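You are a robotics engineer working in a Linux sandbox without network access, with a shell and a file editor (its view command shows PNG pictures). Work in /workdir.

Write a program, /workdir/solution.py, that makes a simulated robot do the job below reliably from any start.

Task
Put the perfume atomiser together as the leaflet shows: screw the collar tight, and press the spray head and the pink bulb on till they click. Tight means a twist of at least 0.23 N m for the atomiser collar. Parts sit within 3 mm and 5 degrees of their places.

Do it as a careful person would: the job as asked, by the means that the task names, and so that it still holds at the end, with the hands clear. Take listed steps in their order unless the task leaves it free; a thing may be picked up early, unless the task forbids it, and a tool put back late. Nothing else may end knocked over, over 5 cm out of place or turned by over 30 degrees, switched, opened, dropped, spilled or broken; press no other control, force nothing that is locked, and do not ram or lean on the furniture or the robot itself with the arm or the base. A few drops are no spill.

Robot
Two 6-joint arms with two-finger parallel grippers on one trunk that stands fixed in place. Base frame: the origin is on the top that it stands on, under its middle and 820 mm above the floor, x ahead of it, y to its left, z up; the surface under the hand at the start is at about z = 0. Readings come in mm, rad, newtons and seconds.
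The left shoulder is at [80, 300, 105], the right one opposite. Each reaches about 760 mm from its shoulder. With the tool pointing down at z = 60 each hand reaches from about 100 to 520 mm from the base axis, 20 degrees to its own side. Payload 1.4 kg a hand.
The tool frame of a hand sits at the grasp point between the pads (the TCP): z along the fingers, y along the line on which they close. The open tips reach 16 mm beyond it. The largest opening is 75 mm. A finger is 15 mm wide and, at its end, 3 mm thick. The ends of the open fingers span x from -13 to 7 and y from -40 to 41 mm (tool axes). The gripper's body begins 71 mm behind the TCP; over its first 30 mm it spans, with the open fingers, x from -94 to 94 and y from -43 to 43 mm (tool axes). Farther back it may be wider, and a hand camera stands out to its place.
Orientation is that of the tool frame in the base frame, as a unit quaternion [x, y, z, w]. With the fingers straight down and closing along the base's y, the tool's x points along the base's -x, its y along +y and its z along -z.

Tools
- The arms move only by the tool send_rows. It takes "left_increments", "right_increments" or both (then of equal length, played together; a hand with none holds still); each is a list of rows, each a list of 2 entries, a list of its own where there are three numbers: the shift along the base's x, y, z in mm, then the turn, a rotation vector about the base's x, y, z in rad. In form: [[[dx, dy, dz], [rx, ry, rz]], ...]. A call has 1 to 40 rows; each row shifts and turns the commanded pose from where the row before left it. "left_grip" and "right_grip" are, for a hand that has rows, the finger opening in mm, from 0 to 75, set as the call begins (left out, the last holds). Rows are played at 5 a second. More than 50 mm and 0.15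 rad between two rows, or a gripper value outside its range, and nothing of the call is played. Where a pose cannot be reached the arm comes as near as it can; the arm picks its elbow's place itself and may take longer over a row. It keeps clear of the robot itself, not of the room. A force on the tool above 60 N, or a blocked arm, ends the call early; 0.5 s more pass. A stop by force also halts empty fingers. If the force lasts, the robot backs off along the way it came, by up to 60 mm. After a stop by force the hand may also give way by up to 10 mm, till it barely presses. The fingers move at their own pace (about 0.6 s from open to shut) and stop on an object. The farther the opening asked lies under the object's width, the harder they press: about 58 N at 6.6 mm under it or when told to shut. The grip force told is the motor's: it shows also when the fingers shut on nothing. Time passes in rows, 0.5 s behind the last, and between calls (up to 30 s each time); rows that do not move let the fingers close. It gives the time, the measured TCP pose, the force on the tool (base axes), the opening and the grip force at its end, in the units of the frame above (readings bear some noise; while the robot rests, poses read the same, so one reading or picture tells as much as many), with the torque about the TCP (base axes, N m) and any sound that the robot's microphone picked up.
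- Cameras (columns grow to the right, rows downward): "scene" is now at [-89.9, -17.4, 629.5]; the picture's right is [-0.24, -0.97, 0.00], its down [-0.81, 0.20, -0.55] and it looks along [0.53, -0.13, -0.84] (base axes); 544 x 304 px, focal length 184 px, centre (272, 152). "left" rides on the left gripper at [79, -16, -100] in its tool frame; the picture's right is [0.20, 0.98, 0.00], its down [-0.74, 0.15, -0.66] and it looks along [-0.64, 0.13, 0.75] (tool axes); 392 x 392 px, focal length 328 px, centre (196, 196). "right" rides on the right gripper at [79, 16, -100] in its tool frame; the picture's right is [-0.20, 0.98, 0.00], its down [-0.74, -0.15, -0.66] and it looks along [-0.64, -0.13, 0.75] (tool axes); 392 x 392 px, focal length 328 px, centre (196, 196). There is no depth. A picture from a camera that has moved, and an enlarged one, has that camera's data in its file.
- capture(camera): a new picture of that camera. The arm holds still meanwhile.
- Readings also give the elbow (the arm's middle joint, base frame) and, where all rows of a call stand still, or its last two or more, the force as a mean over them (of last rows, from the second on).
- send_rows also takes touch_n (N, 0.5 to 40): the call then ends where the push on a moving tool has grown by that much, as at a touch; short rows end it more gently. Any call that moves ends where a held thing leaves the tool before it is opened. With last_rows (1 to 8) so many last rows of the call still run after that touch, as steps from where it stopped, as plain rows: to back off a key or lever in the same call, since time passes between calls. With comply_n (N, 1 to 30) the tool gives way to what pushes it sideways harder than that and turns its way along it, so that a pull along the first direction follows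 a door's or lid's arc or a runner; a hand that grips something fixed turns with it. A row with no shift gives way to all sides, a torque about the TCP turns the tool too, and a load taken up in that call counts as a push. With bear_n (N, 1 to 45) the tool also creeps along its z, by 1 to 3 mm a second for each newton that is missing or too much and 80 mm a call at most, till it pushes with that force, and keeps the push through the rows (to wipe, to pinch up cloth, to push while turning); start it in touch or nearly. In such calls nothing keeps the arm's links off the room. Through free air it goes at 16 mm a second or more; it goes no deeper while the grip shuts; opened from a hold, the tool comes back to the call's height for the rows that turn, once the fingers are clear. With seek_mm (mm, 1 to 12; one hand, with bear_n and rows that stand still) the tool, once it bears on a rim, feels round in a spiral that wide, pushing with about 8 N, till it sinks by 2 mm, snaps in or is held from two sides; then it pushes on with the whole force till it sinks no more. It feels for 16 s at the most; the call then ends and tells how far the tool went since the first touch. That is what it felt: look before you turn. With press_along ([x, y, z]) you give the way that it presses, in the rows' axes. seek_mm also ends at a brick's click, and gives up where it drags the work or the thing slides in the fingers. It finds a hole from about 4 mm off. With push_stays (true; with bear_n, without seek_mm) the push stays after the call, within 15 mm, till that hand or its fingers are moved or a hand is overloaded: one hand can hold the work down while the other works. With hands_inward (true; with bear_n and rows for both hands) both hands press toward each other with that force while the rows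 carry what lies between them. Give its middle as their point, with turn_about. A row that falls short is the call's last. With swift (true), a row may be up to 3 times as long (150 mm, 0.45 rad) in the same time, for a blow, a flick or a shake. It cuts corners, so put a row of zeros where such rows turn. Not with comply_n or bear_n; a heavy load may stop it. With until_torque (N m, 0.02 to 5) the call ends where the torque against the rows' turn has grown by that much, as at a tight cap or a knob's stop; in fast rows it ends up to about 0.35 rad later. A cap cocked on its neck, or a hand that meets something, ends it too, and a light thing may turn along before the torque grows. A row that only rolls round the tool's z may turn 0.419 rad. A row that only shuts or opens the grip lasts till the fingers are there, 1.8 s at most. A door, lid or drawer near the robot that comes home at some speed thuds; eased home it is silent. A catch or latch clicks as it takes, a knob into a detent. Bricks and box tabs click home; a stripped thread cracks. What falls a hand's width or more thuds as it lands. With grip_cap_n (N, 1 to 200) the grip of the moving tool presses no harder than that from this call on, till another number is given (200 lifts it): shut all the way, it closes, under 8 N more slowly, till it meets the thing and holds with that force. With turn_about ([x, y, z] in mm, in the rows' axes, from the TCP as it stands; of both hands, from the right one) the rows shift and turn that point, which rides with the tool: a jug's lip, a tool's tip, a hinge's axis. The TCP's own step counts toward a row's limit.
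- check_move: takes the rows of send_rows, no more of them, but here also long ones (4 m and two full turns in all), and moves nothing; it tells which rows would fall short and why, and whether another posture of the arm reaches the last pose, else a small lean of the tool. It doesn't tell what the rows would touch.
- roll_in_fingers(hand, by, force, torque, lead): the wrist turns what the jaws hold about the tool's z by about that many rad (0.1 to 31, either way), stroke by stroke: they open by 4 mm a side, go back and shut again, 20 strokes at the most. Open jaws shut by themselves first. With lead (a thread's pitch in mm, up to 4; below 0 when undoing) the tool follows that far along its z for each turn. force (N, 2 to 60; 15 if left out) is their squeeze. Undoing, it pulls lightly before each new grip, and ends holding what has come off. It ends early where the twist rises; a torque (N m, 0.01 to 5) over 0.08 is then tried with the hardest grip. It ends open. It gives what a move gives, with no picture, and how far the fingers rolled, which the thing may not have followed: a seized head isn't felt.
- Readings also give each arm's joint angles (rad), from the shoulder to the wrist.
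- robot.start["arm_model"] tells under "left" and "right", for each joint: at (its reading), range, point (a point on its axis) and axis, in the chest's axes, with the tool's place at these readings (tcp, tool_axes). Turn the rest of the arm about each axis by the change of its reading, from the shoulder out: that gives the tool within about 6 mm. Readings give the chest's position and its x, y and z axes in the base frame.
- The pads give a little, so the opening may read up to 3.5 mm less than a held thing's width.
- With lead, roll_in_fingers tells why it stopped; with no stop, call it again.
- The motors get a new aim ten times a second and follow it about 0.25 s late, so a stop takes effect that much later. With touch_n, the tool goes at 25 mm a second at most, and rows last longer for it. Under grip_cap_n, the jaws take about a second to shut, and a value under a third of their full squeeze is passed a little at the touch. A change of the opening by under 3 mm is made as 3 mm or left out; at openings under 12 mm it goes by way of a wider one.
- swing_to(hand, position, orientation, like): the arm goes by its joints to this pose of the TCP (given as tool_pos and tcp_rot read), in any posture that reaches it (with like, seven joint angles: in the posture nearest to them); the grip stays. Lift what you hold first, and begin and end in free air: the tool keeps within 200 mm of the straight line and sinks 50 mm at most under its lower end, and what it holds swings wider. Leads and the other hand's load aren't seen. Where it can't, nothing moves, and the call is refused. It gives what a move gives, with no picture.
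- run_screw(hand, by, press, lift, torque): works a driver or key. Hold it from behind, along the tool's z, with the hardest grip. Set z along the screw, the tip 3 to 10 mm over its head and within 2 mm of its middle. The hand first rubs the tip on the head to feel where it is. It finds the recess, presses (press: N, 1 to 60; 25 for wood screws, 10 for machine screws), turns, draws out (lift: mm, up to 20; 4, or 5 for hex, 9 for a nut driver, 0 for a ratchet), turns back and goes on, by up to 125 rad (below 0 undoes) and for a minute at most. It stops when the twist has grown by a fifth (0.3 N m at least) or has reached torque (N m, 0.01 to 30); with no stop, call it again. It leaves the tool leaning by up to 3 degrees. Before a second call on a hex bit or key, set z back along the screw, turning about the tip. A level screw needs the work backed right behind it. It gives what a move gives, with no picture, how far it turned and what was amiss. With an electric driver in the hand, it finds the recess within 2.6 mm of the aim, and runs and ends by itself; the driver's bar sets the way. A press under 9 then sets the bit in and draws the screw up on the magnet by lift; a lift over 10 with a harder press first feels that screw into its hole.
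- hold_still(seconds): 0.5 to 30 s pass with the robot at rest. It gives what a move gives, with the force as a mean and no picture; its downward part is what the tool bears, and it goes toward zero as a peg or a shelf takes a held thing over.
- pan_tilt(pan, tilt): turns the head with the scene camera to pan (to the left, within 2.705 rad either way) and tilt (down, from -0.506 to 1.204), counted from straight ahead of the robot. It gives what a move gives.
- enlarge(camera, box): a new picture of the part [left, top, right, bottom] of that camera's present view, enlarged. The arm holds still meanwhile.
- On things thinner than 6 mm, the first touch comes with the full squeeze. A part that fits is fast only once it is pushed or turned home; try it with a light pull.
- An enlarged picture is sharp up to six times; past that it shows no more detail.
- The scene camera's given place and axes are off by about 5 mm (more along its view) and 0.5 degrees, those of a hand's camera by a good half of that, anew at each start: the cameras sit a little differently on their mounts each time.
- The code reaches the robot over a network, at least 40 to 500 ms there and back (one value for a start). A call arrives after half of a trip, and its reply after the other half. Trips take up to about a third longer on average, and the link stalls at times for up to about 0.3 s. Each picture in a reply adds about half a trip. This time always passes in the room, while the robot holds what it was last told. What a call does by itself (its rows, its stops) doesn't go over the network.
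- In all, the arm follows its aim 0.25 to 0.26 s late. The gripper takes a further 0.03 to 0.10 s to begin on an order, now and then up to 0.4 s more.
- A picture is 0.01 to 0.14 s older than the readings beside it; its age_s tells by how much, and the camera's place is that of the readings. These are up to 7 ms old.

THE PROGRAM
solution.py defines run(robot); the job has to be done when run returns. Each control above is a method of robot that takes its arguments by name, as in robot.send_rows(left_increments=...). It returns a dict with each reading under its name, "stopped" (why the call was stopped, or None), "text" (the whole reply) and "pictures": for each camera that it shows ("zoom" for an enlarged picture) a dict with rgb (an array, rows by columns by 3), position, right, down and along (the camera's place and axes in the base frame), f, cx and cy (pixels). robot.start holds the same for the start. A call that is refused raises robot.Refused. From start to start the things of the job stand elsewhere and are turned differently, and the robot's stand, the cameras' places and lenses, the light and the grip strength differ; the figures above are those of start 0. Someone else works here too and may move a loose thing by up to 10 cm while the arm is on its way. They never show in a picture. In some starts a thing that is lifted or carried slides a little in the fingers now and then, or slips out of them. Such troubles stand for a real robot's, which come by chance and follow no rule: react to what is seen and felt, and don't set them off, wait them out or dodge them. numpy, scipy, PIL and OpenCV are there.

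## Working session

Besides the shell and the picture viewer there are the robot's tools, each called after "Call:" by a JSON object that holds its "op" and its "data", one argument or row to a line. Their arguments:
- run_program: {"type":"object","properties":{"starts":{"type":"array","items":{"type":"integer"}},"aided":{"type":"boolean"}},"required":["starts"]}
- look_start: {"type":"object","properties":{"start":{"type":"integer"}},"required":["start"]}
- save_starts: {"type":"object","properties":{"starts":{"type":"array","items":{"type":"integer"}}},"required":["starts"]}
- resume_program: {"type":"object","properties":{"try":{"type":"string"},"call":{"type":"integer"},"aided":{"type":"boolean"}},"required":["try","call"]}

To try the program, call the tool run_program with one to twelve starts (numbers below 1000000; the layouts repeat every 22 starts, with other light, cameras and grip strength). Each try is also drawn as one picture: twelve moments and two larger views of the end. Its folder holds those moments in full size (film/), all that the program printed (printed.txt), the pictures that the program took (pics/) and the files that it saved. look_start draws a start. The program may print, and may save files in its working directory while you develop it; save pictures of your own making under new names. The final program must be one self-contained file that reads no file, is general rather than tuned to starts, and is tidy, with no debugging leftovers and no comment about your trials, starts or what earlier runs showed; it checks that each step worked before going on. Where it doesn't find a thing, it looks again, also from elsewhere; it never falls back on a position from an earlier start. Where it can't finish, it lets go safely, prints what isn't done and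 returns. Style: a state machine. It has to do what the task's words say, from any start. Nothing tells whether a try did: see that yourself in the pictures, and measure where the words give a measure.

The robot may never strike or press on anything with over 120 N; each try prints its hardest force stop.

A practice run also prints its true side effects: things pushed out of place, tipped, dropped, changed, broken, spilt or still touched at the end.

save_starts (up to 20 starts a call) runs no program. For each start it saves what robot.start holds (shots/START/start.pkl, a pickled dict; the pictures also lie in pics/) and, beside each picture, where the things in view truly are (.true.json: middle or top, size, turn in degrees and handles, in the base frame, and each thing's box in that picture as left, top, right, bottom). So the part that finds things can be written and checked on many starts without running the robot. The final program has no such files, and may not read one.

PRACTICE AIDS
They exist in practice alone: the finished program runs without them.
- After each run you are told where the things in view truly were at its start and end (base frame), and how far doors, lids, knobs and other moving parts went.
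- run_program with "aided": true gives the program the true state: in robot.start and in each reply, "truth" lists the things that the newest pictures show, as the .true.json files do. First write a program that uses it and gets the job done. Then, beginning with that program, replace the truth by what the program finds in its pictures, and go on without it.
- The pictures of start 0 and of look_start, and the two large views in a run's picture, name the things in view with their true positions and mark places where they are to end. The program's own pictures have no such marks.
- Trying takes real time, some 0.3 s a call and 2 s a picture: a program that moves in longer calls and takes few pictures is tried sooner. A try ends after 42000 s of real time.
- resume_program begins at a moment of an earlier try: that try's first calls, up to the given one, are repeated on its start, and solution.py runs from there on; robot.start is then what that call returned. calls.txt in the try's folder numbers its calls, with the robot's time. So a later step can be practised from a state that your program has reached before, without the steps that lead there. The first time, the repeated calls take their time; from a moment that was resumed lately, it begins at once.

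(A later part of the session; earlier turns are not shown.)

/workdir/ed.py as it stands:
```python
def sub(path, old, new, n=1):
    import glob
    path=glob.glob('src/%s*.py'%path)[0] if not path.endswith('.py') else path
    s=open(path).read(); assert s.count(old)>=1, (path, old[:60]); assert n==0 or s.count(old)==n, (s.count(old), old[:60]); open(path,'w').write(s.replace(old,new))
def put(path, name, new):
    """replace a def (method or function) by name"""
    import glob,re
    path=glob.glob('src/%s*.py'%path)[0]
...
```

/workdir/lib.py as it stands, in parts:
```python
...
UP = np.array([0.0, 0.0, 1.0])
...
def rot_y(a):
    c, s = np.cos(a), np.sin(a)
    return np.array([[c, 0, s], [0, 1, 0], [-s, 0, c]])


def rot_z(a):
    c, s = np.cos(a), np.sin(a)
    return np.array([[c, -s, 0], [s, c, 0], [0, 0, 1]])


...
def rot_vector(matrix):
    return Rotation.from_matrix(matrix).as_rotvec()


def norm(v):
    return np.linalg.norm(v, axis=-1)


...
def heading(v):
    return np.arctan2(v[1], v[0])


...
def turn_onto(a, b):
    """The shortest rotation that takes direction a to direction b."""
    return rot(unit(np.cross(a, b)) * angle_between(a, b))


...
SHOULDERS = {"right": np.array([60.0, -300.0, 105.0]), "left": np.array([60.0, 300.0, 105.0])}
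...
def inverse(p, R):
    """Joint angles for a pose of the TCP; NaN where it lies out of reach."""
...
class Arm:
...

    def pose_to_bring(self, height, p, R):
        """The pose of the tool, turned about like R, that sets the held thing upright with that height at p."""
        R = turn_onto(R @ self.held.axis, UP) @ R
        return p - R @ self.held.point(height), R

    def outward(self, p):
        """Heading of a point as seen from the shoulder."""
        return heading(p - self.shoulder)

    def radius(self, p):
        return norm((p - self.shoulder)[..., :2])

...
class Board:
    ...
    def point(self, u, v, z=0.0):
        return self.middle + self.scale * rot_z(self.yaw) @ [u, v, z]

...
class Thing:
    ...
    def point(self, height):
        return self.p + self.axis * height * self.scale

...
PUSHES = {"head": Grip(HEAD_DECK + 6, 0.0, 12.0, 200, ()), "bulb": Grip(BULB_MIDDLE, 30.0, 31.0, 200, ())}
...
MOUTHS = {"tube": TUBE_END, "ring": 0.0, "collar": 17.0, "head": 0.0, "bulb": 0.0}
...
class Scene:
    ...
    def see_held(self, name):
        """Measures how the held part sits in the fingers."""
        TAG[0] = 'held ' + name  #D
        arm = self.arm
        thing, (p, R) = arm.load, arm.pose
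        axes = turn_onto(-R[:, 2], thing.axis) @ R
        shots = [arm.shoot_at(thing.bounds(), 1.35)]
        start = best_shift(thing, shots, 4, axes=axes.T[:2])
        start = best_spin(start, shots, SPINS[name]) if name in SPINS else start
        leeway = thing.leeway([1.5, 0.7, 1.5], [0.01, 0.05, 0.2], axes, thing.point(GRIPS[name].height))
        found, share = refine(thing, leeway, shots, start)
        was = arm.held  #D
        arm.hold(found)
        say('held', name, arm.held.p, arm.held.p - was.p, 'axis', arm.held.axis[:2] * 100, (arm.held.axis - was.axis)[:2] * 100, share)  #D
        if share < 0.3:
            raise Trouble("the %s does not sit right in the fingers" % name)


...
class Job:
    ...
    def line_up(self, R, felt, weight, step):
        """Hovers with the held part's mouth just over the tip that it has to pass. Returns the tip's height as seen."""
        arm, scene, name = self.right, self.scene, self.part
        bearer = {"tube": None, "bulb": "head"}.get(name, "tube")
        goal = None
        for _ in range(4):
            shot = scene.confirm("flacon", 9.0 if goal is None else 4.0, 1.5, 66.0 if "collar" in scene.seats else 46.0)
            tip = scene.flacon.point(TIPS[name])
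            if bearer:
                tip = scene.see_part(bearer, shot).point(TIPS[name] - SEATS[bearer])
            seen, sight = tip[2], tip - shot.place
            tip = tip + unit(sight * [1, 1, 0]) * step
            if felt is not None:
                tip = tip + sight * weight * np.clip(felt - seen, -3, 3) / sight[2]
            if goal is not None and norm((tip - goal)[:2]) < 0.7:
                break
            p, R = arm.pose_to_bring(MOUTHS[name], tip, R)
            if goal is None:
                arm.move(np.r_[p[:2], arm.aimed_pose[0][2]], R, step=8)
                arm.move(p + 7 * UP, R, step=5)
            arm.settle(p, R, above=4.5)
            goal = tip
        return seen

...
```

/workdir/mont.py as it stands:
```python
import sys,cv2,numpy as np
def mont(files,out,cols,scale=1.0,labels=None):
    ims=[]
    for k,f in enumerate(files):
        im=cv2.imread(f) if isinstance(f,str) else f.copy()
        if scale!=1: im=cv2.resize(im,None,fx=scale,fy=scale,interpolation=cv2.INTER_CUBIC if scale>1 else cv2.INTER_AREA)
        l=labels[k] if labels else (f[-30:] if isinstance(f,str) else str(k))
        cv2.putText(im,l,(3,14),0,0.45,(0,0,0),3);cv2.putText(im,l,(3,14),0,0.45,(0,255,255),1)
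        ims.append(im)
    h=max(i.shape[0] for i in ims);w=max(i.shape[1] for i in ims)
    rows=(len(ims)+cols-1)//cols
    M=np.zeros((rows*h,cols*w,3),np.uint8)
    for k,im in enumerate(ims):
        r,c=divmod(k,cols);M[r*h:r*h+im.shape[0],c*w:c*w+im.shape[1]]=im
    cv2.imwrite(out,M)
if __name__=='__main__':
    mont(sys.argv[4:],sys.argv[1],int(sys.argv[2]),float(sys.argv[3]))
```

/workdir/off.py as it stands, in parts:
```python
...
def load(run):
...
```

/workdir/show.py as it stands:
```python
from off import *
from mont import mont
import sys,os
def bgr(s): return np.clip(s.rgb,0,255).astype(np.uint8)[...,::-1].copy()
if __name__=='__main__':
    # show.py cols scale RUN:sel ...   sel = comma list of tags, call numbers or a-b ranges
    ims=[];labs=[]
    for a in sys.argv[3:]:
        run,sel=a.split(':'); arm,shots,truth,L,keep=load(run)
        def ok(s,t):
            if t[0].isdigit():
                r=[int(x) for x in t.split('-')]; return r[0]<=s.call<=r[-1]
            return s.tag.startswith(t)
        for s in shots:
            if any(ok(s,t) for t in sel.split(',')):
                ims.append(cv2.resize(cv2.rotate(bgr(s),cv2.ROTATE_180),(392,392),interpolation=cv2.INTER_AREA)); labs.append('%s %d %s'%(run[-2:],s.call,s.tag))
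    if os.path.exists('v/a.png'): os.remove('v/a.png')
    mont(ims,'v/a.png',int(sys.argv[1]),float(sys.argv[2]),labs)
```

```bash
cd /workdir && cat src/d_board.py src/log.py devlib.py build.py ed.py sm sy off.py tr.py
```

```text
# ------------------------------------------------------ board and calibration

MAT_HALF = np.array([184.6, 88.85])
BOARD_HALF, BOARD_THICK = np.array([190.0, 95.0]), 8.0


def mat_gain(shots):
    """Colour gains that give the board's blue mat its nominal colour."""
    pixels = np.vstack([blur(s.rgb, 2)[::3, ::3][s.hand_mask()[::3, ::3] == 0] for s in shots]) + 3
    red, green, blue = pixels.T
    pixels = pixels[(red < 150) & (green > 45) & (blue > 0.8 * green) & (green > 0.85 * red)]
    if len(pixels) < 500:
        raise Trouble("the parts board is not in view")
    cold = np.log(pixels[:, 1] * pixels[:, 2] / pixels[:, 0] ** 2)
    return (MAT_COLOUR / np.median(pixels[cold > np.percentile(cold, 70) - 0.2], 0)).astype(np.float32)


def mat_mask(shot, gain):
    """The pixels that have the mat's colour."""
    if "mat" not in shot.cache:
        red, green, blue = cv2.split(blur(shot.rgb * gain, 0.9) + 3)
        mask = (blue > 1.22 * red) & (blue > 0.95 * green) & (green > 1.08 * red) & (green < 215)
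        shot.cache["mat"] = cv2.morphologyEx(mask.astype(np.uint8), cv2.MORPH_OPEN, np.ones((3, 3)))
    return shot.cache["mat"]


def mat_borders(shot, gain):
    """Straight stretches of the mat's border as pairs of pixels, the mat lying to their left in the room."""
    mask = mat_mask(shot, gain) & (1 - shot.hand_mask())
    contours = cv2.findContours(mask, cv2.RETR_EXTERNAL, cv2.CHAIN_APPROX_NONE)[0]
    largest = max([cv2.contourArea(c) for c in contours], default=0)
    if largest < 3000:
        return []
    whole = np.vstack([c[:, 0] for c in contours if cv2.contourArea(c) > 0.15 * largest]) + 0.5
    soft = blur(mask.astype(np.float32), 2.5)
    normals = -unit(sample(cv2.merge([cv2.Sobel(soft, -1, 1, 0), cv2.Sobel(soft, -1, 0, 1)]), whole))
    image = blur(shot.rgb * gain, 0.8)
    beyond = sample(image, whole + 3.5 * normals)
    keep = ((beyond[:, 0] > 1.4 * beyond[:, 2]) & (sample(shot.hand_mask(), whole + 3.5 * normals) == 0)
            & (whole.min(1) > 4) & ((shot.size - whole).min(1) > 4))
    points, normals = whole[keep], normals[keep]
    steps = np.arange(-3, 4.6, 0.25)
    warmth = sample(image[..., 0] - image[..., 2], points[:, None] + steps[:, None] * normals[:, None])
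    rise = np.clip(np.diff(warmth, axis=1), 0, None) ** 3
    points = points + normals * (rise @ (steps[1:] - 0.125) / (rise.sum(1) + 1e-9))[:, None]
    borders = []
    while len(points) > 30:
        best = np.zeros(len(points), bool)
        for i in range(0, len(points), 6):
            middle, normal = points[i], normals[i]
            for band in (2.5, 1.5, 0.8):
                on = (np.abs((points - middle) @ normal) < band) & (normals @ normal > 0.9)
                if on.sum() < 10:
                    break
                middle = points[on].mean(0)
                across = np.linalg.svd(points[on] - middle, full_matrices=False)[2][1]
                normal = across * np.sign(across @ normal)
            if on.sum() > best.sum():
                best, line = on, (middle, normal)
        if best.sum() < 32:
            break
        middle, normal = line
        along = np.array([normal[1], -normal[0]])
        ends = np.percentile((points[best] - middle) @ along, [8, 92])
        if ((whole - middle) @ normal).max() < 4:
            borders.append(middle + 0.75 * normal + ends[:, None] * along)
        points, normals = points[~best], normals[~best]
    return borders


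class Board:
    """The parts board: middle of its mat, heading of its long side, and the scale of the kit."""

    def __init__(self, middle, yaw, scale):
        self.middle, self.yaw, self.scale = np.asarray(middle, float), yaw, scale

    def point(self, u, v, z=0.0):
        return self.middle + self.scale * rot_z(self.yaw) @ [u, v, z]

    def local(self, points):
        return (points - self.middle) @ rot_z(self.yaw) / self.scale

    def corners(self):
        return np.array([self.point(*(MAT_HALF * s), -0.9) for s in ((1, -1), (1, 1), (-1, 1), (-1, -1))])

    def side_of(self, shot, border):
        """Index of the corner at which the side that a border belongs to begins, and their angle."""
        a, b = shot.on_level(border, self.middle[2])
        quarters = (heading(b - a) - self.yaw) / (np.pi / 2) - 1
        return int(np.round(quarters)) % 4, abs(quarters - np.round(quarters)) * np.pi / 2


def rough_board(shots, gain):
    """The board from pictures of a camera that is not yet calibrated."""
    pieces = [s.on_level(b, 0.0) for s in shots for b in mat_borders(s, gain)]
    pieces = np.array([p for p in pieces if norm(p[:, :2] - SHOULDERS["right"][:2]).max() < 750]).reshape(-1, 2, 3)
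    if len(pieces) < 3:
        raise Trouble("the parts board is not in view")
    spans = pieces[:, 1] - pieces[:, 0]
    lengths, headings = norm(spans), np.arctan2(spans[:, 1], spans[:, 0])
    yaw = np.angle(lengths @ np.exp(4j * headings)) / 4 - np.pi / 2
    quarters = (headings - yaw) / (np.pi / 2) - 1
    sides = np.where(np.abs(quarters - np.round(quarters)) < 0.2, np.round(quarters) % 4, -1)
    local = pieces.mean(1) @ rot_z(yaw)
    middle = np.zeros(3)
    for axis in (0, 1):
        guesses = [np.median(local[sides == side, axis]) - sign * MAT_HALF[axis]
                   for side, sign in ((axis, 1), (axis + 2, -1)) if (sides == side).any()]
        if not guesses or np.ptp(guesses) > 120:
            raise Trouble("the parts board is not wholly in view")
        middle[axis] = np.mean(guesses)
    return Board(rot_z(yaw) @ middle, yaw, 1.0)


def calibrate(arm, board, views, marks=(), known=None):
    """Fits the arm (joint offsets, camera mount) and the board to pictures; one of the two may be known.

    views holds (shot, borders); marks holds (shot, point on the board, its pixel, its distance in kit units).
    Returns the board and the misfit in pixels.
    """
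    shots = [view[0] for view in views] + [mark[0] for mark in marks]
    lines = [(shot, border, board.side_of(shot, border)) for shot, borders in views for border in borders]
    lines = [(shot, border, side) for shot, border, (side, angle) in lines if angle < 0.25]
    if len({side for _, _, side in lines}) < (2 if known else 4):
        raise Trouble("too few sides of the parts board were seen")
    spread = np.r_[0.003, [0.015] * 2, [0.05] * 3, 2, 2, 4, [0.005] * 3, 0, 0, 0, 100, 100, 15, 0.3, 0.06]
    prior = np.r_[np.zeros(12), SHOULDERS[arm.name], board.middle, board.yaw, board.scale]
    if known == "board":
        spread[0], spread[12:15], spread[15:] = 0.02, (20, 20, 6), 0
    elif known == "arm":
        prior[:12], spread[:12], spread[[17, 19]] = np.r_[arm.offsets, arm.mount_shift, arm.mount_turn], 0, 0
    else:
        prior[17], prior[19] = 0.0, 1.0

    def adopt(x):
        values = prior + x * spread
        arm.offsets, arm.mount_shift, arm.mount_turn, arm.shoulder = np.split(values[:15], [6, 9, 12])
        for shot in shots:
            shot.locate(arm)
        return Board(values[15:18], values[18], values[19])

    def misfit(x):
        trial = adopt(x)
        corners = trial.corners()
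        errors = []
        for shot, border, side in lines:
            plane = unit(np.cross(corners[side] - shot.place, corners[(side + 1) % 4] - shot.place))
            errors.extend(shot.rays(border) @ plane * arm.focal)
        for shot, local, pixel, distance in marks:
            point = trial.point(*local)
            errors.extend((shot.project(point) - pixel) * arm.focal / shot.f)
            errors.append(100 * (norm(point - shot.place) / trial.scale / distance - 1))
        return np.array(errors)

    def cost(x, knee):
        errors = misfit(x)
        return np.r_[np.sign(errors) * knee * np.sqrt(np.log1p((errors / knee) ** 2)) / 0.4, x]

    x = np.zeros(len(prior))
    for knee in (8.0, 2.0, 0.8):
        x = least_squares(cost, x, max_nfev=15, args=(knee,)).x
    return adopt(x), float(np.percentile(np.abs(misfit(x)), 75))


import pickle, traceback
np.set_printoptions(precision=2, suppress=True, linewidth=170)
class Rec:
    def __init__(s, robot):
        s._r = robot; s.start = robot.start; s.Refused = robot.Refused; s.log = [('start', {}, robot.start)]
    def __getattr__(s, name):
        f = getattr(s._r, name)
        def g(**k):
            r = f(**k); s.log.append((name, k, r)); return r
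        return g
LOG = []; KEEP = {}; REC = []
def say(*a):
    LOG.append('[%d] ' % (len(REC[0].log) - 1) + ' '.join(('%.2f' % x if isinstance(x, (float, np.floating)) else str(x)) for x in a))
TAG = ['']
_shoot = Arm.shoot
def _logged(arm, *a, **k):
    s = _shoot(arm, *a, **k); s.call = len(REC[0].log) - 1
    KEEP.setdefault('shots', {})[s.call] = dict(side=arm.side.copy(), tag=TAG[0], cal=(arm.offsets, arm.mount_shift, arm.mount_turn), shoulder=arm.shoulder)
    return s
Arm.shoot = _logged
def truth_now():
    T = {}
    for e in REC[0].log:
        for t in e[2].get('truth', None) or []: T[t['name']] = t
    return T
def run(robot):
    rec = Rec(robot); REC.append(rec)
    try: dev(rec)
    except BaseException:
        say(traceback.format_exc()); print(traceback.format_exc()[-600:])
    pickle.dump((rec.log, KEEP), open('log.pkl', 'wb'))
    open('say.txt', 'w').write('\n'.join(LOG) + '\n')
def rep(a, what):
    say(what, 'tcp', a.pose[0], 'off', a.pose[0] - a.aimed_pose[0], 'F', a.force, 'T', a.torque, 'open', a.opening)
def tell(*names):
    for e in REC[0].log[::-1][:3]:
        if e[2].get('truth'):
            T = {t['name']: t for t in e[2]['truth']}
            say('   truth', *['%s %s y%d t%d z%s;' % (n, [int(x) for x in t['centre'][:2]], t['yaw'], t['tilt'], [int(x) for x in t['foot_top_z']]) for n in dict.fromkeys(names) for k, t in T.items() if k == TRUE[n]])
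            return
TRUE = dict(flacon='cut glass flacon', tube='dip tube', ring='sealing ring', collar='atomiser collar', head='spray head', bulb='atomiser bulb', board='atomiser parts board')
class Pk(pickle.Pickler):
    def persistent_id(s, o):
        if o is REC[0]: return 'robot'
        if isinstance(o, type) and globals().get(o.__name__) is o and o.__name__ in ('Job', 'Arm', 'Room', 'Board', 'Thing', 'Lathe', 'Scene', 'Grip'): return o.__name__
        if isinstance(o, dict) and 'pictures' in o: return 'reply'
class Up(pickle.Unpickler):
    def persistent_load(s, n): return REC[0] if n == 'robot' else REC[0].start if n == 'reply' else globals()[n]
import io, time as _time
T0 = _time.time()
def dev_state(job, state):
    n = len(REC[0].log) - 1
    say('STATE', state, job.parts[:1], 'call', n + BASE[0], 't %.0f' % job.right.reply['t'], 'real %.0f' % (_time.time() - T0), 'cpu %.0f' % _time.process_time())
    b = io.BytesIO(); Pk(b).dump((job, state)); KEEP.setdefault('cp', {})[n + BASE[0]] = b.getvalue()
    if STOP and (state, job.parts[0] if job.parts else '') == STOP: raise KeyboardInterrupt
BASE = [0]
def dev_start(make, state):
    if not RESUME: return make(), state
    BASE[0] = RESUME[1]
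    job, state = Up(io.BytesIO(pickle.load(open('/workdir/runs/%s/log.pkl' % RESUME[0], 'rb'))[1]['cp'][RESUME[1]])).load()
    for k, v in dict(DEFAULTS).items(): job.__dict__.setdefault(k, v)
    job.troubles.clear()
    return job, state
DEFAULTS = {}
def dev(robot): real_run(robot)
"""build.py [final] | [RUN CALL] [stop=state,part]"""
import sys,glob,re
src=''.join(open(f).read() for f in sorted(glob.glob('src/[a-k]_*.py')))
open('lib.py','w').write(src+'\ndef say(*a): pass\ndef tell(*a): pass\ndef rep(*a): pass\nKEEP={}\nTAG=[""]\n')
A=sys.argv[1:]
if A[:1]==['final']:
    out=''.join(l for l in src.splitlines(True) if not l.rstrip().endswith('#D'))
else:
    stop=[tuple(a[5:].split(',')) for a in A if a.startswith('stop=')]; extra=[a for a in A if a.endswith('.py')]; A=[a for a in A if not a.startswith('stop=') and not a.endswith('.py')]
    src=src.replace('def run(robot):','def real_run(robot):').replace('job, state = Job(robot), "survey"','job, state = (lambda: Job(robot)), "survey"')
    out=src+open('src/log.py').read()+open('devlib.py').read()+'RESUME=%r\nSTOP=%r\n'%((A[0],int(A[1])) if A else None, stop[0] if stop else None)+''.join(open(e).read() for e in extra)
open('solution.py','w').write(out)
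compile(out,'solution.py','exec')
def sub(path, old, new, n=1):
    import glob
    path=glob.glob('src/%s*.py'%path)[0] if not path.endswith('.py') else path
    s=open(path).read(); assert s.count(old)>=1, (path, old[:60]); assert n==0 or s.count(old)==n, (s.count(old), old[:60]); open(path,'w').write(s.replace(old,new))
def put(path, name, new):
    """replace a def (method or function) by name"""
    import glob,re
    path=glob.glob('src/%s*.py'%path)[0]
    s=open(path).read(); m=list(re.finditer(r'^( *)def %s\(.*\n(?:(?:\1 .*)?\n)*'%name, s, re.M)); assert len(m)==1,(name,len(m))
    m=m[0]; old=m.group(0); tail=old[len(old.rstrip('\n')):]
    open(path,'w').write(s[:m.start()]+(new.strip('\n')+tail if new else '')+s[m.end():])
#!/usr/bin/env python3
"""sm RUN: compact summary of each start of a run"""
import sys,glob,re
for d in sorted(glob.glob('runs/%s*'%sys.argv[1])):
    out=[];last=None
    for l in open(d+'/say.txt'):
        m=re.match(r'\[(\d+)\] +(.*)',l)
        if not m: continue
        c,t=m.groups(); w=t.split(); o=None
        if w[0]=='ENTRY': o='E%s%.0f'%(w[1][0],float(w[-1]))
        elif w[0]=='seat': o='s%.1f'%float(w[2])+('(%s)'%w[3] if float(w[3])<0.55 else '')+('y'+w[-1] if w[1]=='head' else '')
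        elif w[0]=='TROUBLE': o='\n  [%s]!%s:%s'%(c,w[1],re.search(r'\([\'"](.*?)[\'"]\)',t).group(1)[:70])
        elif w[0]=='EVENT': o='<%s>'%' '.join(x for x in w[1:] if x!='None')[:50]
        elif w[0]=='carry': o='[%s]carry%s'%(c,w[w.index('turn')+1])
        elif w[0]=='STATE' and w[1] in('stand_up','push_home','twist','finish'): o='[%s]%s'%(c,w[1])
        elif w[0]=='TWIST':
            if out[-1].startswith('T'): out.pop()
            o='T%s/%s'%(w[1],w[2])
        elif w[0]=='board': o='overview'
        elif w[0]=='held' and float(w[-1])<0.5: o='held(%s)'%w[-1]
        elif w[0]=='see' and float(w[-1])<0.47: o='see(%s)'%w[-1]
        if o: out.append(o)
    print(d[5:],' '.join(out)[:int(sys.argv[2]) if len(sys.argv)>2 else 900])
#!/bin/bash
d=${1:-$(ls -d runs/* | tail -1)}; [ -d "$d" ] || d=runs/$d
grep -v settle $d/say.txt | sed 's/truth //; s/atomiser //; s/cut glass //; s/  */ /g; s/\.0\([],]\)/\1/g; s/\.00 / /g; s/ {}$//' | cut -c1-${W:-220}
import pickle,numpy as np,lib,glob
from lib import *
np.set_printoptions(precision=2, suppress=True, linewidth=170)
class Fake:
    def __init__(s,start): s.start=start
def folder(run):
    return sorted(glob.glob('runs/%s*'%run))[-1] if not glob.glob('runs/%s'%run) else 'runs/%s'%run
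def load(run):
    run=folder(run); L,keep=pickle.load(open(run+'/log.pkl','rb'))
    start=L[0][2]
    if 'right' not in start['pictures'] or 'left' not in start['pictures']:
        for r in sorted(glob.glob('runs/*_start'+run.split('start')[1])):
            try: start=pickle.load(open(r+'/log.pkl','rb'))[0][0][2]; start['pictures']['left']; start['pictures']['right']; break
            except Exception: continue
    arms={n:Arm(Fake(start),n) for n in SHOULDERS}; shots=[]; truth={}
    for t in start.get('truth',[]) or []: truth[t['name']]=t
    for i,e in enumerate(L):
        r=e[2]
        if 'right_tool_pos' in r:
            for a in arms.values(): a.read(r)
        if e[0] in('capture','enlarge') and e[1].get('camera') in arms:
            info=keep.get('shots',{}).get(i); arm=arms[e[1]['camera']]
            if info:
                arm.side=info['side']; arm.read(arm.reply); arm.offsets,arm.mount_shift,arm.mount_turn=info['cal']; arm.shoulder=info.get('shoulder',arm.shoulder)
            s=Shot(arm,r['pictures'][arm.name if e[0]=='capture' else 'zoom']); s.call=i; s.tag=info['tag'] if info else ''; s.arm=arm; s.kind=e[0]; s.truth={t['name']:t for t in r.get('truth',[]) or []}; shots.append(s)
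        for t in r.get('truth',[]) or []: truth[t['name']]=t
    return arms['right'],shots,truth,L,keep
import io
def job_at(run,call):
    L,keep=pickle.load(open(folder(run)+'/log.pkl','rb'))
    class Up(pickle.Unpickler):
        def persistent_load(s,n): return None if n in('robot','reply') else getattr(lib,n)
    return Up(io.BytesIO(keep['cp'][call])).load()[0]
"""tr.py RUN: final tilts and jumps of things in truth"""
from off import *
import sys
N=dict(f='cut glass flacon',t='dip tube',r='sealing ring',c='atomiser collar',h='spray head',b='atomiser bulb')
for run in sorted(glob.glob('runs/%s*'%sys.argv[1])):
    L,keep=pickle.load(open(run+'/log.pkl','rb')); T={}; ev=[]; at={}
    for i,e in enumerate(L):
        for t in e[2].get('truth',None) or []:
            n=t['name']; o=T.get(n)
            if o and n not in N.values() and 'cord' not in n and (norm(np.subtract(o['centre'],t['centre']))>1.9 or abs(o.get('yaw',0)-t.get('yaw',0))>1.5): ev.append('%d-%d %s %s %d;'%(at[n],i,n,np.subtract(t['centre'],o['centre']),t.get('yaw',0)-o.get('yaw',0)))
            T[n]=t; at[n]=i
    f=T[N['f']]
    print(run[-7:],*['%s%d%s'%(k,T[n]['tilt'],np.subtract(T[n]['centre'],f['centre'])[:2].astype(int).tolist() if k in 'tb' else '') for k,n in N.items() if n in T],*ev)
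```

```bash
cd /workdir && python3 tr.py 036; python3 tr.py 035; grep -h "held bulb\|held head" runs/036*/say.txt | cut -c1-150 | head -50
```

```text
_start0 f0 t0[0, 0] r0 c0 h2 b2[1, 1]
start10 f0 t0[-1, 1] r0 c0 h1 b1[-1, 1] 95-96 atomiser parts board [-7. -6.  0.] -4;
start11 f0 t0[0, 0] r0 c0 h2 b2[0, 2] 114-115 atomiser parts board [2. 4. 0.] -1;
start12 f0 t0[0, 0] r0 c0 h2 b2[1, 1]
start16 f0 t0[-1, 0] r0 c0 h1 b1[-1, 0]
_start9 f0 t0[0, 0] r0 c0 h2 b2[0, 1]
_start0 f0 t0[23, -95] r0 c0 h0 b0[-36, -334]
start16 f0 t0[-33, -78] r0 c0 h0 b0[-105, -301]
_start5 f0 t0[0, 0] r0 c0 h1 b1[0, 0]
_start6 f0 t0[0, -1] r0 c0 h5 b5[-148, -435] 439-440 atomiser parts board [ 35. -38.   0.] -5; 463-464 atomiser parts board [-9. -2.  0.] 3;
_start7 f0 t0[0, 0] r0 c0 h1 b1[0, 1]
_start8 f0 t0[0, -1] r0 c0 h2 b2[1, 0]
[321] held head [ 2.44 -0.39 19.65] [-0.25 -0.18  0.04] axis [-19.72   0.62] [0.23 0.23] 0.89
[323] held head [ 2.89 -0.23 19.8 ] [0.45 0.16 0.15] axis [-19.31   0.53] [ 0.41 -0.1 ] 0.88
[355] held bulb [ 9.37 -0.26 35.88] [-0.41 -0.33 -0.03] axis [-30.16  -0.2 ] [-0.57 -0.29] 0.79
[357] held bulb [ 9.22 -0.47 35.68] [-0.15 -0.21 -0.21] axis [-29.87  -0.03] [0.29 0.17] 0.77
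[353] held head [ 1.79  0.12 17.68] [ 0.53  0.36 -0.29] axis [-18.18   0.26] [0.93 0.18] 0.87
[355] held head [ 1.84  0.13 17.74] [0.05 0.01 0.05] axis [-18.1    0.05] [ 0.08 -0.21] 0.86
[405] held bulb [ 8.72 -0.19 33.34] [ 0.57 -0.7   0.27] axis [-32.78  -0.61] [-3.36 -0.4 ] 0.81
[407] held bulb [ 8.71 -0.04 33.52] [-0.01  0.15  0.19] axis [-33.66  -0.68] [-0.88 -0.07] 0.79
[311] held head [ 2.6  -0.6  18.16] [-0.13 -0.17 -0.58] axis [-19.4   -1.11] [ 0.5  -0.81] 0.85
[313] held head [ 2.45 -0.39 18.6 ] [-0.15  0.21  0.44] axis [-19.57  -0.99] [-0.17  0.12] 0.84
[346] held bulb [ 9.3  -0.15 35.29] [-0.62  0.35  0.05] axis [-30.04  -1.01] [-0.39 -0.54] 0.81
[348] held bulb [ 9.87 -0.17 35.02] [ 0.57 -0.01 -0.27] axis [-31.7   -1.04] [-1.66 -0.03] 0.72
[291] held head [ 1.73 -0.22 19.12] [-0.13 -0.04  0.2 ] axis [-19.34   0.19] [ 0.34 -0.  ] 0.85
[293] held head [ 1.44 -0.4  19.32] [-0.29 -0.18  0.2 ] axis [-20.04   0.02] [-0.7  -0.17] 0.87
[332] held bulb [ 9.69  0.41 35.92] [0.12 0.65 0.18] axis [-29.72  -0.41] [-0.35 -0.62] 0.76
[334] held bulb [ 9.21 -0.48 36.35] [-0.48 -0.89  0.43] axis [-29.85  -0.2 ] [-0.13  0.2 ] 0.73
[355] held head [ 1.9   0.12 19.68] [-0.34 -0.17  0.54] axis [-20.07   0.2 ] [-0.07  0.43] 0.83
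[357] held head [ 1.74 -0.07 19.48] [-0.16 -0.2  -0.21] axis [-20.11   0.27] [-0.04  0.06] 0.81
[387] held bulb [ 9.97 -0.8  35.69] [-0.12 -0.36 -0.3 ] axis [-32.01   0.35] [-2.72  0.14] 0.84
[389] held bulb [ 9.93 -0.35 35.45] [-0.04  0.45 -0.25] axis [-32.82   0.26] [-0.8  -0.08] 0.82
[294] held head [ 1.25  0.35 17.55] [-0.54  0.88 -0.34] axis [-19.01  -0.25] [ 0.88 -0.06] 0.81
[296] held head [ 1.56  0.45 17.87] [0.31 0.1  0.32] axis [-19.73  -0.1 ] [-0.72  0.14] 0.82
[325] held bulb [ 9.28  0.47 34.99] [-1.09  0.58 -0.58] axis [-29.61  -0.85] [ 0.03 -0.55] 0.69
[327] held bulb [10.92  0.73 34.68] [ 1.64  0.26 -0.31] axis [-31.53  -1.44] [-1.91 -0.59] 0.81
```

```bash
cd /workdir && cat > t.py <<'E'
from off import *
import sys
for run in sorted(glob.glob('runs/036*')):
    L,keep=pickle.load(open(run+'/log.pkl','rb')); out=[]; last=None
    for i,e in enumerate(L):
        if e[2].get('heard'): out.append('[%d]%s'%(i,e[2]['heard']))
        T={t['name']:t for t in e[2].get('truth',None) or []}
        if 'spray head' in T and 'cut glass flacon' in T:
            h=T['spray head']; f=T['cut glass flacon']; b=T.get('atomiser bulb',{})
            if norm(np.subtract(h['centre'],f['centre'])[:2])<15:
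                v=(h['tilt'],b.get('tilt'),T.get('dip tube',{}).get('tilt'))
                if v!=last: out.append('%d:%s'%(i,v)); last=v
    print(run[-7:],*out)
print(h)
E
python3 t.py; cat runs/036_start0/printed.txt | tail -30; ls runs/036_start0
```

```text
_start0 322:(1, 0, 0) 331:(2, 0, 0) [339]snap 339:(3, 0, 0) 354:(3, 1, 0) 361:(3, 2, 0) 366:(3, 1, 0) 367:(2, 2, 0) [379]snap
start10 354:(1, 0, 0) 357:(2, 0, 0) 358:(1, 0, 0) 362:(2, 0, 0) [369]snap 369:(3, 0, 0) 406:(3, 2, 0) 411:(3, 3, 0) 418:(3, 4, 0) 420:(3, 2, 0) 421:(1, 1, 0) [432]snap
start11 312:(1, None, 0) 321:(2, None, 0) [328]snap 328:(3, None, 0) 337:(3, 0, 0) 347:(3, 1, 0) 350:(3, 2, 0) 357:(3, 1, 0) 360:(1, 1, 0) [364]snap 364:(2, 2, 0)
start12 292:(0, 0, 0) 295:(1, 0, 0) 296:(0, 0, 0) 297:(1, 0, 0) 304:(2, 0, 0) 305:(1, 0, 0) 311:(0, 0, 0) 312:(1, 0, 0) 315:(2, 0, 0) [318]snap 331:(2, 1, 0) 343:(2, 2, 0) [345]snap
start16 356:(1, 0, 0) 370:(2, 0, 0) [371]snap 386:(2, 1, 0) 388:(2, 2, 0) 391:(2, 3, 0) 393:(2, 4, 0) 394:(2, 3, 0) 396:(2, 1, 0) [399]snap 399:(1, 1, 0)
_start9 295:(2, 0, 0) 298:(1, 0, 0) 300:(2, 0, 0) 301:(1, 0, 0) 304:(2, 0, 0) 305:(3, 0, 0) [309]snap 326:(3, 1, 0) 331:(3, 2, 0) 338:(2, 2, 0) [342]snap
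{'name': 'spray head', 'centre': [234.0, -61.0, 116.0], 'size': [18.0, 32.0, 32.0], 'yaw': -17.0, 'tilt': 2, 'foot_top_z': [100.0, 132.0]}
The atomiser is put together.
calls.txt
film
film.png
log.pkl
pics
printed.txt
say.txt
solution.py
```

```bash
cd /workdir && cat > t.py <<'E'
from off import *
import sys
for run,a,b in (('036_start0',326,341),('036_start0',364,381),('036_start11',318,330),('036_start16',362,373)):
    L,keep=pickle.load(open('runs/'+run+'/log.pkl','rb')); R0=None
    print(run)
    for i in range(a,b):
        r=L[i][2]
        if 'right_tcp_rot' not in r or L[i][0]!='send_rows': continue
        R=Rotation.from_quat(r['right_tcp_rot']).as_matrix(); p=np.array(r['right_tool_pos']); q=inverse(p-SHOULDERS['right'],R)
        if R0 is None: R0=R; p0=p; q0=q; F=rot_z(heading(p-SHOULDERS['right']))
        T={t['name']:t for t in r.get('truth',None) or []}
        print(i,np.degrees(rot_vector(R@R0.T))@F,(p-p0)@F,((q-q0)*1e3).round(),np.array(r['right_ft_force'])@F,[T[n]['tilt'] for n in('spray head','atomiser bulb','cut glass flacon') if n in T],r.get('heard') or '')
E
python3 t.py
```

```text
036_start0
326 [0. 0. 0.] [0. 0. 0.] [0. 0. 0. 0. 0. 0.] [ 0.76 -0.48  1.8 ] [1, 0, 0] 
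327 [ 0.08 -1.26 -0.01] [-0.36 -0.95 -2.5 ] [ -4. -22.  33. -32.  -1.  -4.] [ 0.17 -0.11  2.6 ] [1, 0, 0] 
328 [ 0.17 -0.55 -0.28] [-1.6  -0.29 -3.3 ] [ -3. -16.  29. -23.  -2.   2.] [-0.24 -1.5   1.5 ] [1, 0, 0] 
330 [-0.02  0.59 -0.29] [-0.63 -0.43 -9.3 ] [ -2.   5.  32. -27.   0.   3.] [-1.96 -1.6   3.5 ] [1, 0, 0] 
331 [ 0.03  1.64 -0.38] [ -1.1   -0.25 -13.7 ] [ -2.  20.  35. -27.  -1.   5.] [0.19 0.12 9.3 ] [2, 0, 0] 
333 [-0.08  1.63 -0.39] [ -1.07  -0.39 -13.6 ] [ -1.  20.  35. -26.   1.   5.] [-0.06 -1.03  7.9 ] [2, 0, 0] 
334 [-0.08  1.63 -0.39] [ -1.07  -0.39 -13.7 ] [ -1.  20.  35. -27.   1.   5.] [ 0.91 -0.81  8.5 ] [2, 0, 0] 
335 [ 0.02  1.75 -0.37] [ -1.05  -0.17 -13.9 ] [ -2.  22.  34. -26.  -1.   5.] [ 0.49  0.4  11.2 ] [2, 0, 0] 
336 [-0.09  1.74 -0.38] [ -0.91  -0.13 -14.8 ] [ -0.  22.  37. -29.   1.   6.] [-0.88 -0.27 15.2 ] [2, 0, 0] 
337 [-0.1   1.86 -0.37] [ -1.29  -0.37 -15.5 ] [ -1.  23.  39. -30.   1.   5.] [-0.69 -0.16 19.4 ] [2, 0, 0] 
338 [-0.11  1.96 -0.21] [ -1.33  -0.23 -16.5 ] [ -0.  24.  42. -32.   1.   3.] [ 0.33 -0.8  21.1 ] [2, 0, 0] 
339 [-0.16  2.65 -0.23] [ -1.3   -0.01 -21.3 ] [  1.  35.  50. -39.   2.   5.] [ 0.01 -0.36 24.  ] [3, 0, 0] snap
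340 [-0.11  1.97 -0.37] [ -0.99  -0.44 -18.8 ] [ -1.  25.  49. -41.   1.   5.] [-0.71 -1.68  0.  ] [3, 0, 0] 
036_start0
364 [0. 0. 0.] [0. 0. 0.] [0. 0. 0. 0. 0. 0.] [-0.15 -0.61  1.5 ] [3, 2, 0] 
366 [-0.26  1.99 -0.1 ] [ 2.66  0.09 -8.4 ] [ 3. 36. -3.  1.  5.  4.] [ 0.65 -0.65  0.9 ] [3, 1, 0] 
367 [-0.22  3.42 -0.02] [  3.24   0.07 -14.7 ] [ 3. 58.  0.  2.  4.  2.] [ 1.46 -0.69  7.2 ] [2, 2, 0] 
369 [-0.22  3.42 -0.02] [  3.38   0.1  -14.5 ] [ 3. 58. -1.  2.  4.  2.] [-0.75 -1.18  4.  ] [2, 2, 0] 
370 [-0.22  3.42 -0.02] [  3.36  -0.12 -14.6 ] [ 2. 58. -0.  2.  4.  1.] [ 1.06 -0.2   5.2 ] [2, 2, 0] 
371 [-0.29  3.56 -0.14] [  3.39  -0.26 -14.9 ] [ 2. 60. -1.  3.  6.  3.] [ 0.21 -0.61 10.  ] [2, 2, 0] 
372 [-0.29  3.56 -0.14] [  3.42  -0.39 -15.1 ] [ 2. 60. -1.  2.  6.  3.] [ 1.08  0.02 14.5 ] [2, 2, 0] 
373 [-0.25  3.68 -0.17] [  3.42  -0.39 -15.5 ] [ 1. 62. -1.  3.  5.  3.] [-0.28 -0.06 18.5 ] [2, 2, 0] 
374 [-0.41  3.59 -0.05] [  3.5   -0.09 -16.1 ] [ 4. 61.  3. -1.  8.  3.] [-0.31  0.08 21.7 ] [2, 2, 0] 
375 [-0.39  4.43 -0.19] [  2.82  -0.6  -19.5 ] [ 2. 70.  7.  0.  8.  3.] [-0.42  0.27 23.6 ] [2, 2, 0] 
376 [-0.36  4.54 -0.18] [  2.74  -0.91 -20.4 ] [ 0. 71. 10. -1.  7.  2.] [-1.23 -1.   25.7 ] [2, 2, 0] 
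377 [-0.46  4.68 -0.09] [  2.82  -0.6  -20.6 ] [ 3. 73.  8.  0.  8.  2.] [ 0.17 -1.41 28.9 ] [2, 2, 0] 
378 [-0.47  4.57 -0.2 ] [  2.9   -0.66 -21.  ] [ 2. 72. 11. -3.  9.  4.] [ 0.55  0.12 34.7 ] [2, 2, 0] 
379 [-0.57  4.71 -0.1 ] [  2.49  -0.75 -22.1 ] [ 3. 72. 15. -5. 10.  3.] [-0.64  0.29 35.5 ] [2, 2, 0] snap
380 [-0.27  3.2  -0.14] [  3.92  -0.36 -16.  ] [ 1. 56.  8. -8.  5.  3.] [-0.66 -0.29 -1.  ] [2, 2, 0] 
036_start11
318 [0. 0. 0.] [0. 0. 0.] [0. 0. 0. 0. 0. 0.] [ 0.29 -0.9   2.1 ] [1, 0] 
319 [-0.21  0.36  0.25] [-0.03  1.22 -1.9 ] [ 7.  6.  2. -2.  4.  2.] [ 1.08 -0.45  2.  ] [1, 0] 
321 [-0.25  1.77  0.1 ] [ 0.18  0.76 -7.7 ] [ 5. 30.  1. -0.  4.  3.] [-4.02 -0.11  2.8 ] [2, 0] 
322 [-0.37  2.6   0.07] [ -0.09   0.8  -10.9 ] [ 6. 43.  0.  1.  6.  4.] [-1.71 -1.39  8.7 ] [2, 0] 
324 [-0.38  2.49  0.06] [ -0.09   0.8  -10.6 ] [ 7. 41.  1.  1.  7.  5.] [-1.32 -0.73  5.4 ] [2, 0] 
325 [-0.37  2.5  -0.1 ] [ -0.08   0.44 -10.8 ] [ 5. 41.  2. -0.  7.  6.] [-0.66 -0.62  7.3 ] [2, 0] 
326 [-0.34  2.72 -0.08] [ -0.28   0.54 -11.6 ] [ 5. 44.  2.  1.  6.  6.] [-0.78  0.55 12.  ] [2, 0] 
327 [-0.44  2.85 -0.08] [ -0.32   0.76 -12.7 ] [ 7. 47.  4. -2.  8.  7.] [-1.38  0.35 16.1 ] [2, 0] 
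328 [-0.36  3.53  0.05] [ -0.12   0.66 -15.9 ] [ 6. 59.  4. -2.  6.  4.] [-0.42 -0.44 18.1 ] [3, 0] snap
329 [-0.39  3.3   0.04] [  0.27   0.82 -15.7 ] [ 7. 57.  6. -6.  7.  5.] [-0.54 -0.28  0.8 ] [3, 0] 
036_start16
362 [0. 0. 0.] [0. 0. 0.] [0. 0. 0. 0. 0. 0.] [ 0.98 -1.22  1.5 ] [1, 0, 0] 
364 [ 0.1   1.41 -0.02] [-0.09  0.04 -7.3 ] [-1. 22.  5. -2. -2. -0.] [-1.43 -1.44  1.6 ] [1, 0, 0] 
365 [ 0.24  2.35 -0.  ] [ -0.28   0.35 -12.4 ] [-2. 37.  9. -4. -5. -0.] [-1.03 -0.08  8.  ] [1, 0, 0] 
367 [ 0.03  2.22 -0.04] [  0.13   0.05 -11.8 ] [-0. 36.  7. -5. -1.  0.] [-0.28 -1.08  5.5 ] [1, 0, 0] 
368 [ 0.13  2.34 -0.02] [ -0.06   0.36 -12.2 ] [-0. 37.  7. -4. -3.  0.] [-0.   -1.21  7.1 ] [1, 0, 0] 
369 [ 0.12  2.45 -0.01] [ -0.38   0.61 -13.  ] [ 0. 38. 10. -5. -3.  1.] [ 0.35 -1.15 11.9 ] [1, 0, 0] 
370 [0.22 2.58 0.01] [ -0.74   0.78 -14.4 ] [ 0. 39. 14. -8. -5.  1.] [-0.33 -0.95 13.7 ] [2, 0, 0] 
371 [ 0.27  3.39 -0.09] [ -0.87   0.73 -19.  ] [ -1.  52.  18. -11.  -5.   2.] [ 0.57 -0.92 15.3 ] [2, 0, 0] snap
372 [-0.05  3.02 -0.05] [  0.22   0.01 -16.3 ] [-0. 50. 10. -7.  0.  1.] [ 1.14 -2.06  0.8 ] [2, 0, 0] 
```

```bash
cd /workdir && python3 - <<'E'
from ed import *
put('b','pose_to_bring','''
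    def pose_to_bring(self, height, p, R, to_dip=0.0):
        """The pose of the tool, turned about like R, that has that height of the held thing at p.

        The thing is upright there, or will be after a dip of the given depth.
        """
        upright = rot_z(self.outward(p)) @ rot_y(-to_dip / self.radius(p)) @ UP
        R = turn_onto(R @ self.held.axis, upright) @ R
        return p - R @ self.held.point(height), R
''')
sub('k_2','p, R = arm.pose_to_bring(MOUTHS[name], tip, R)\n','p, R = arm.pose_to_bring(MOUTHS[name], tip, R, 9.0 * (name in PUSHES))\n')
sub('j','[0.01, 0.05, 0.2], axes','[0.01, 0.015 if name == "bulb" else 0.05, 0.2], axes')
E
awk -F'[][]' '$2>=84 && $2<=100' runs/036_start10/say.txt | cut -c1-200; python3 show.py 4 0.9 036_start10:84-100
```

```text
[85] STATE check ['tube'] call 85 t 180 real 228 cpu 26
[88] see flacon [254.8  -23.12   5.4 ] [0.05 0.28 0.11] yaw 13.0 0.74
[88] seat tube -0.18 0.87 yaw -0.0
[88]    truth tube [263, -27] y-66 t0 z[22, 101]; flacon [263, -27] y-122 t0 z[3, 77];
[88] STATE make_room ['ring'] call 88 t 182 real 231 cpu 27
[88] STATE take ['ring'] call 88 t 182 real 231 cpu 27
[88] grasp ring ease 2.56 z [ 0.  0. -1.] x [-1.   -0.03  0.  ]
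[91] see ring [286.2  -76.54  14.78] [ 1.08  0.89 -0.01] yaw -80.3 0.96
[93]    settle 3.06 -0.88 [ 3.35  4.89 -4.59 -7.37  4.21  7.41]
[94]    settle 0.71 -1.28 [ 1.9   1.47  3.29 -2.16  3.59  0.16]
[95]    settle 0.48 0.15 [-2.42 -1.11  1.58  0.04 -5.17 -4.08]
[96] gripped tcp [286.5  -78.03  28.47] off [ 0.3  -1.49 -0.21] F [ 0.6 -1.   2. ] T [-0.07 -0.09  0.24] open 15.40
[98] held ring [ 2.07 -0.17 12.81] [ 1.67 -1.88 -0.85] axis [-2.61 -1.65] [-1.22 -0.18] 0.93
[98] STATE enter ['ring'] call 98 t 199 real 254 cpu 27
[100] held ring [ 1.89 -0.07 13.24] [-0.17  0.1   0.42] axis [-2.62 -1.78] [-0.01 -0.13] 0.91
```

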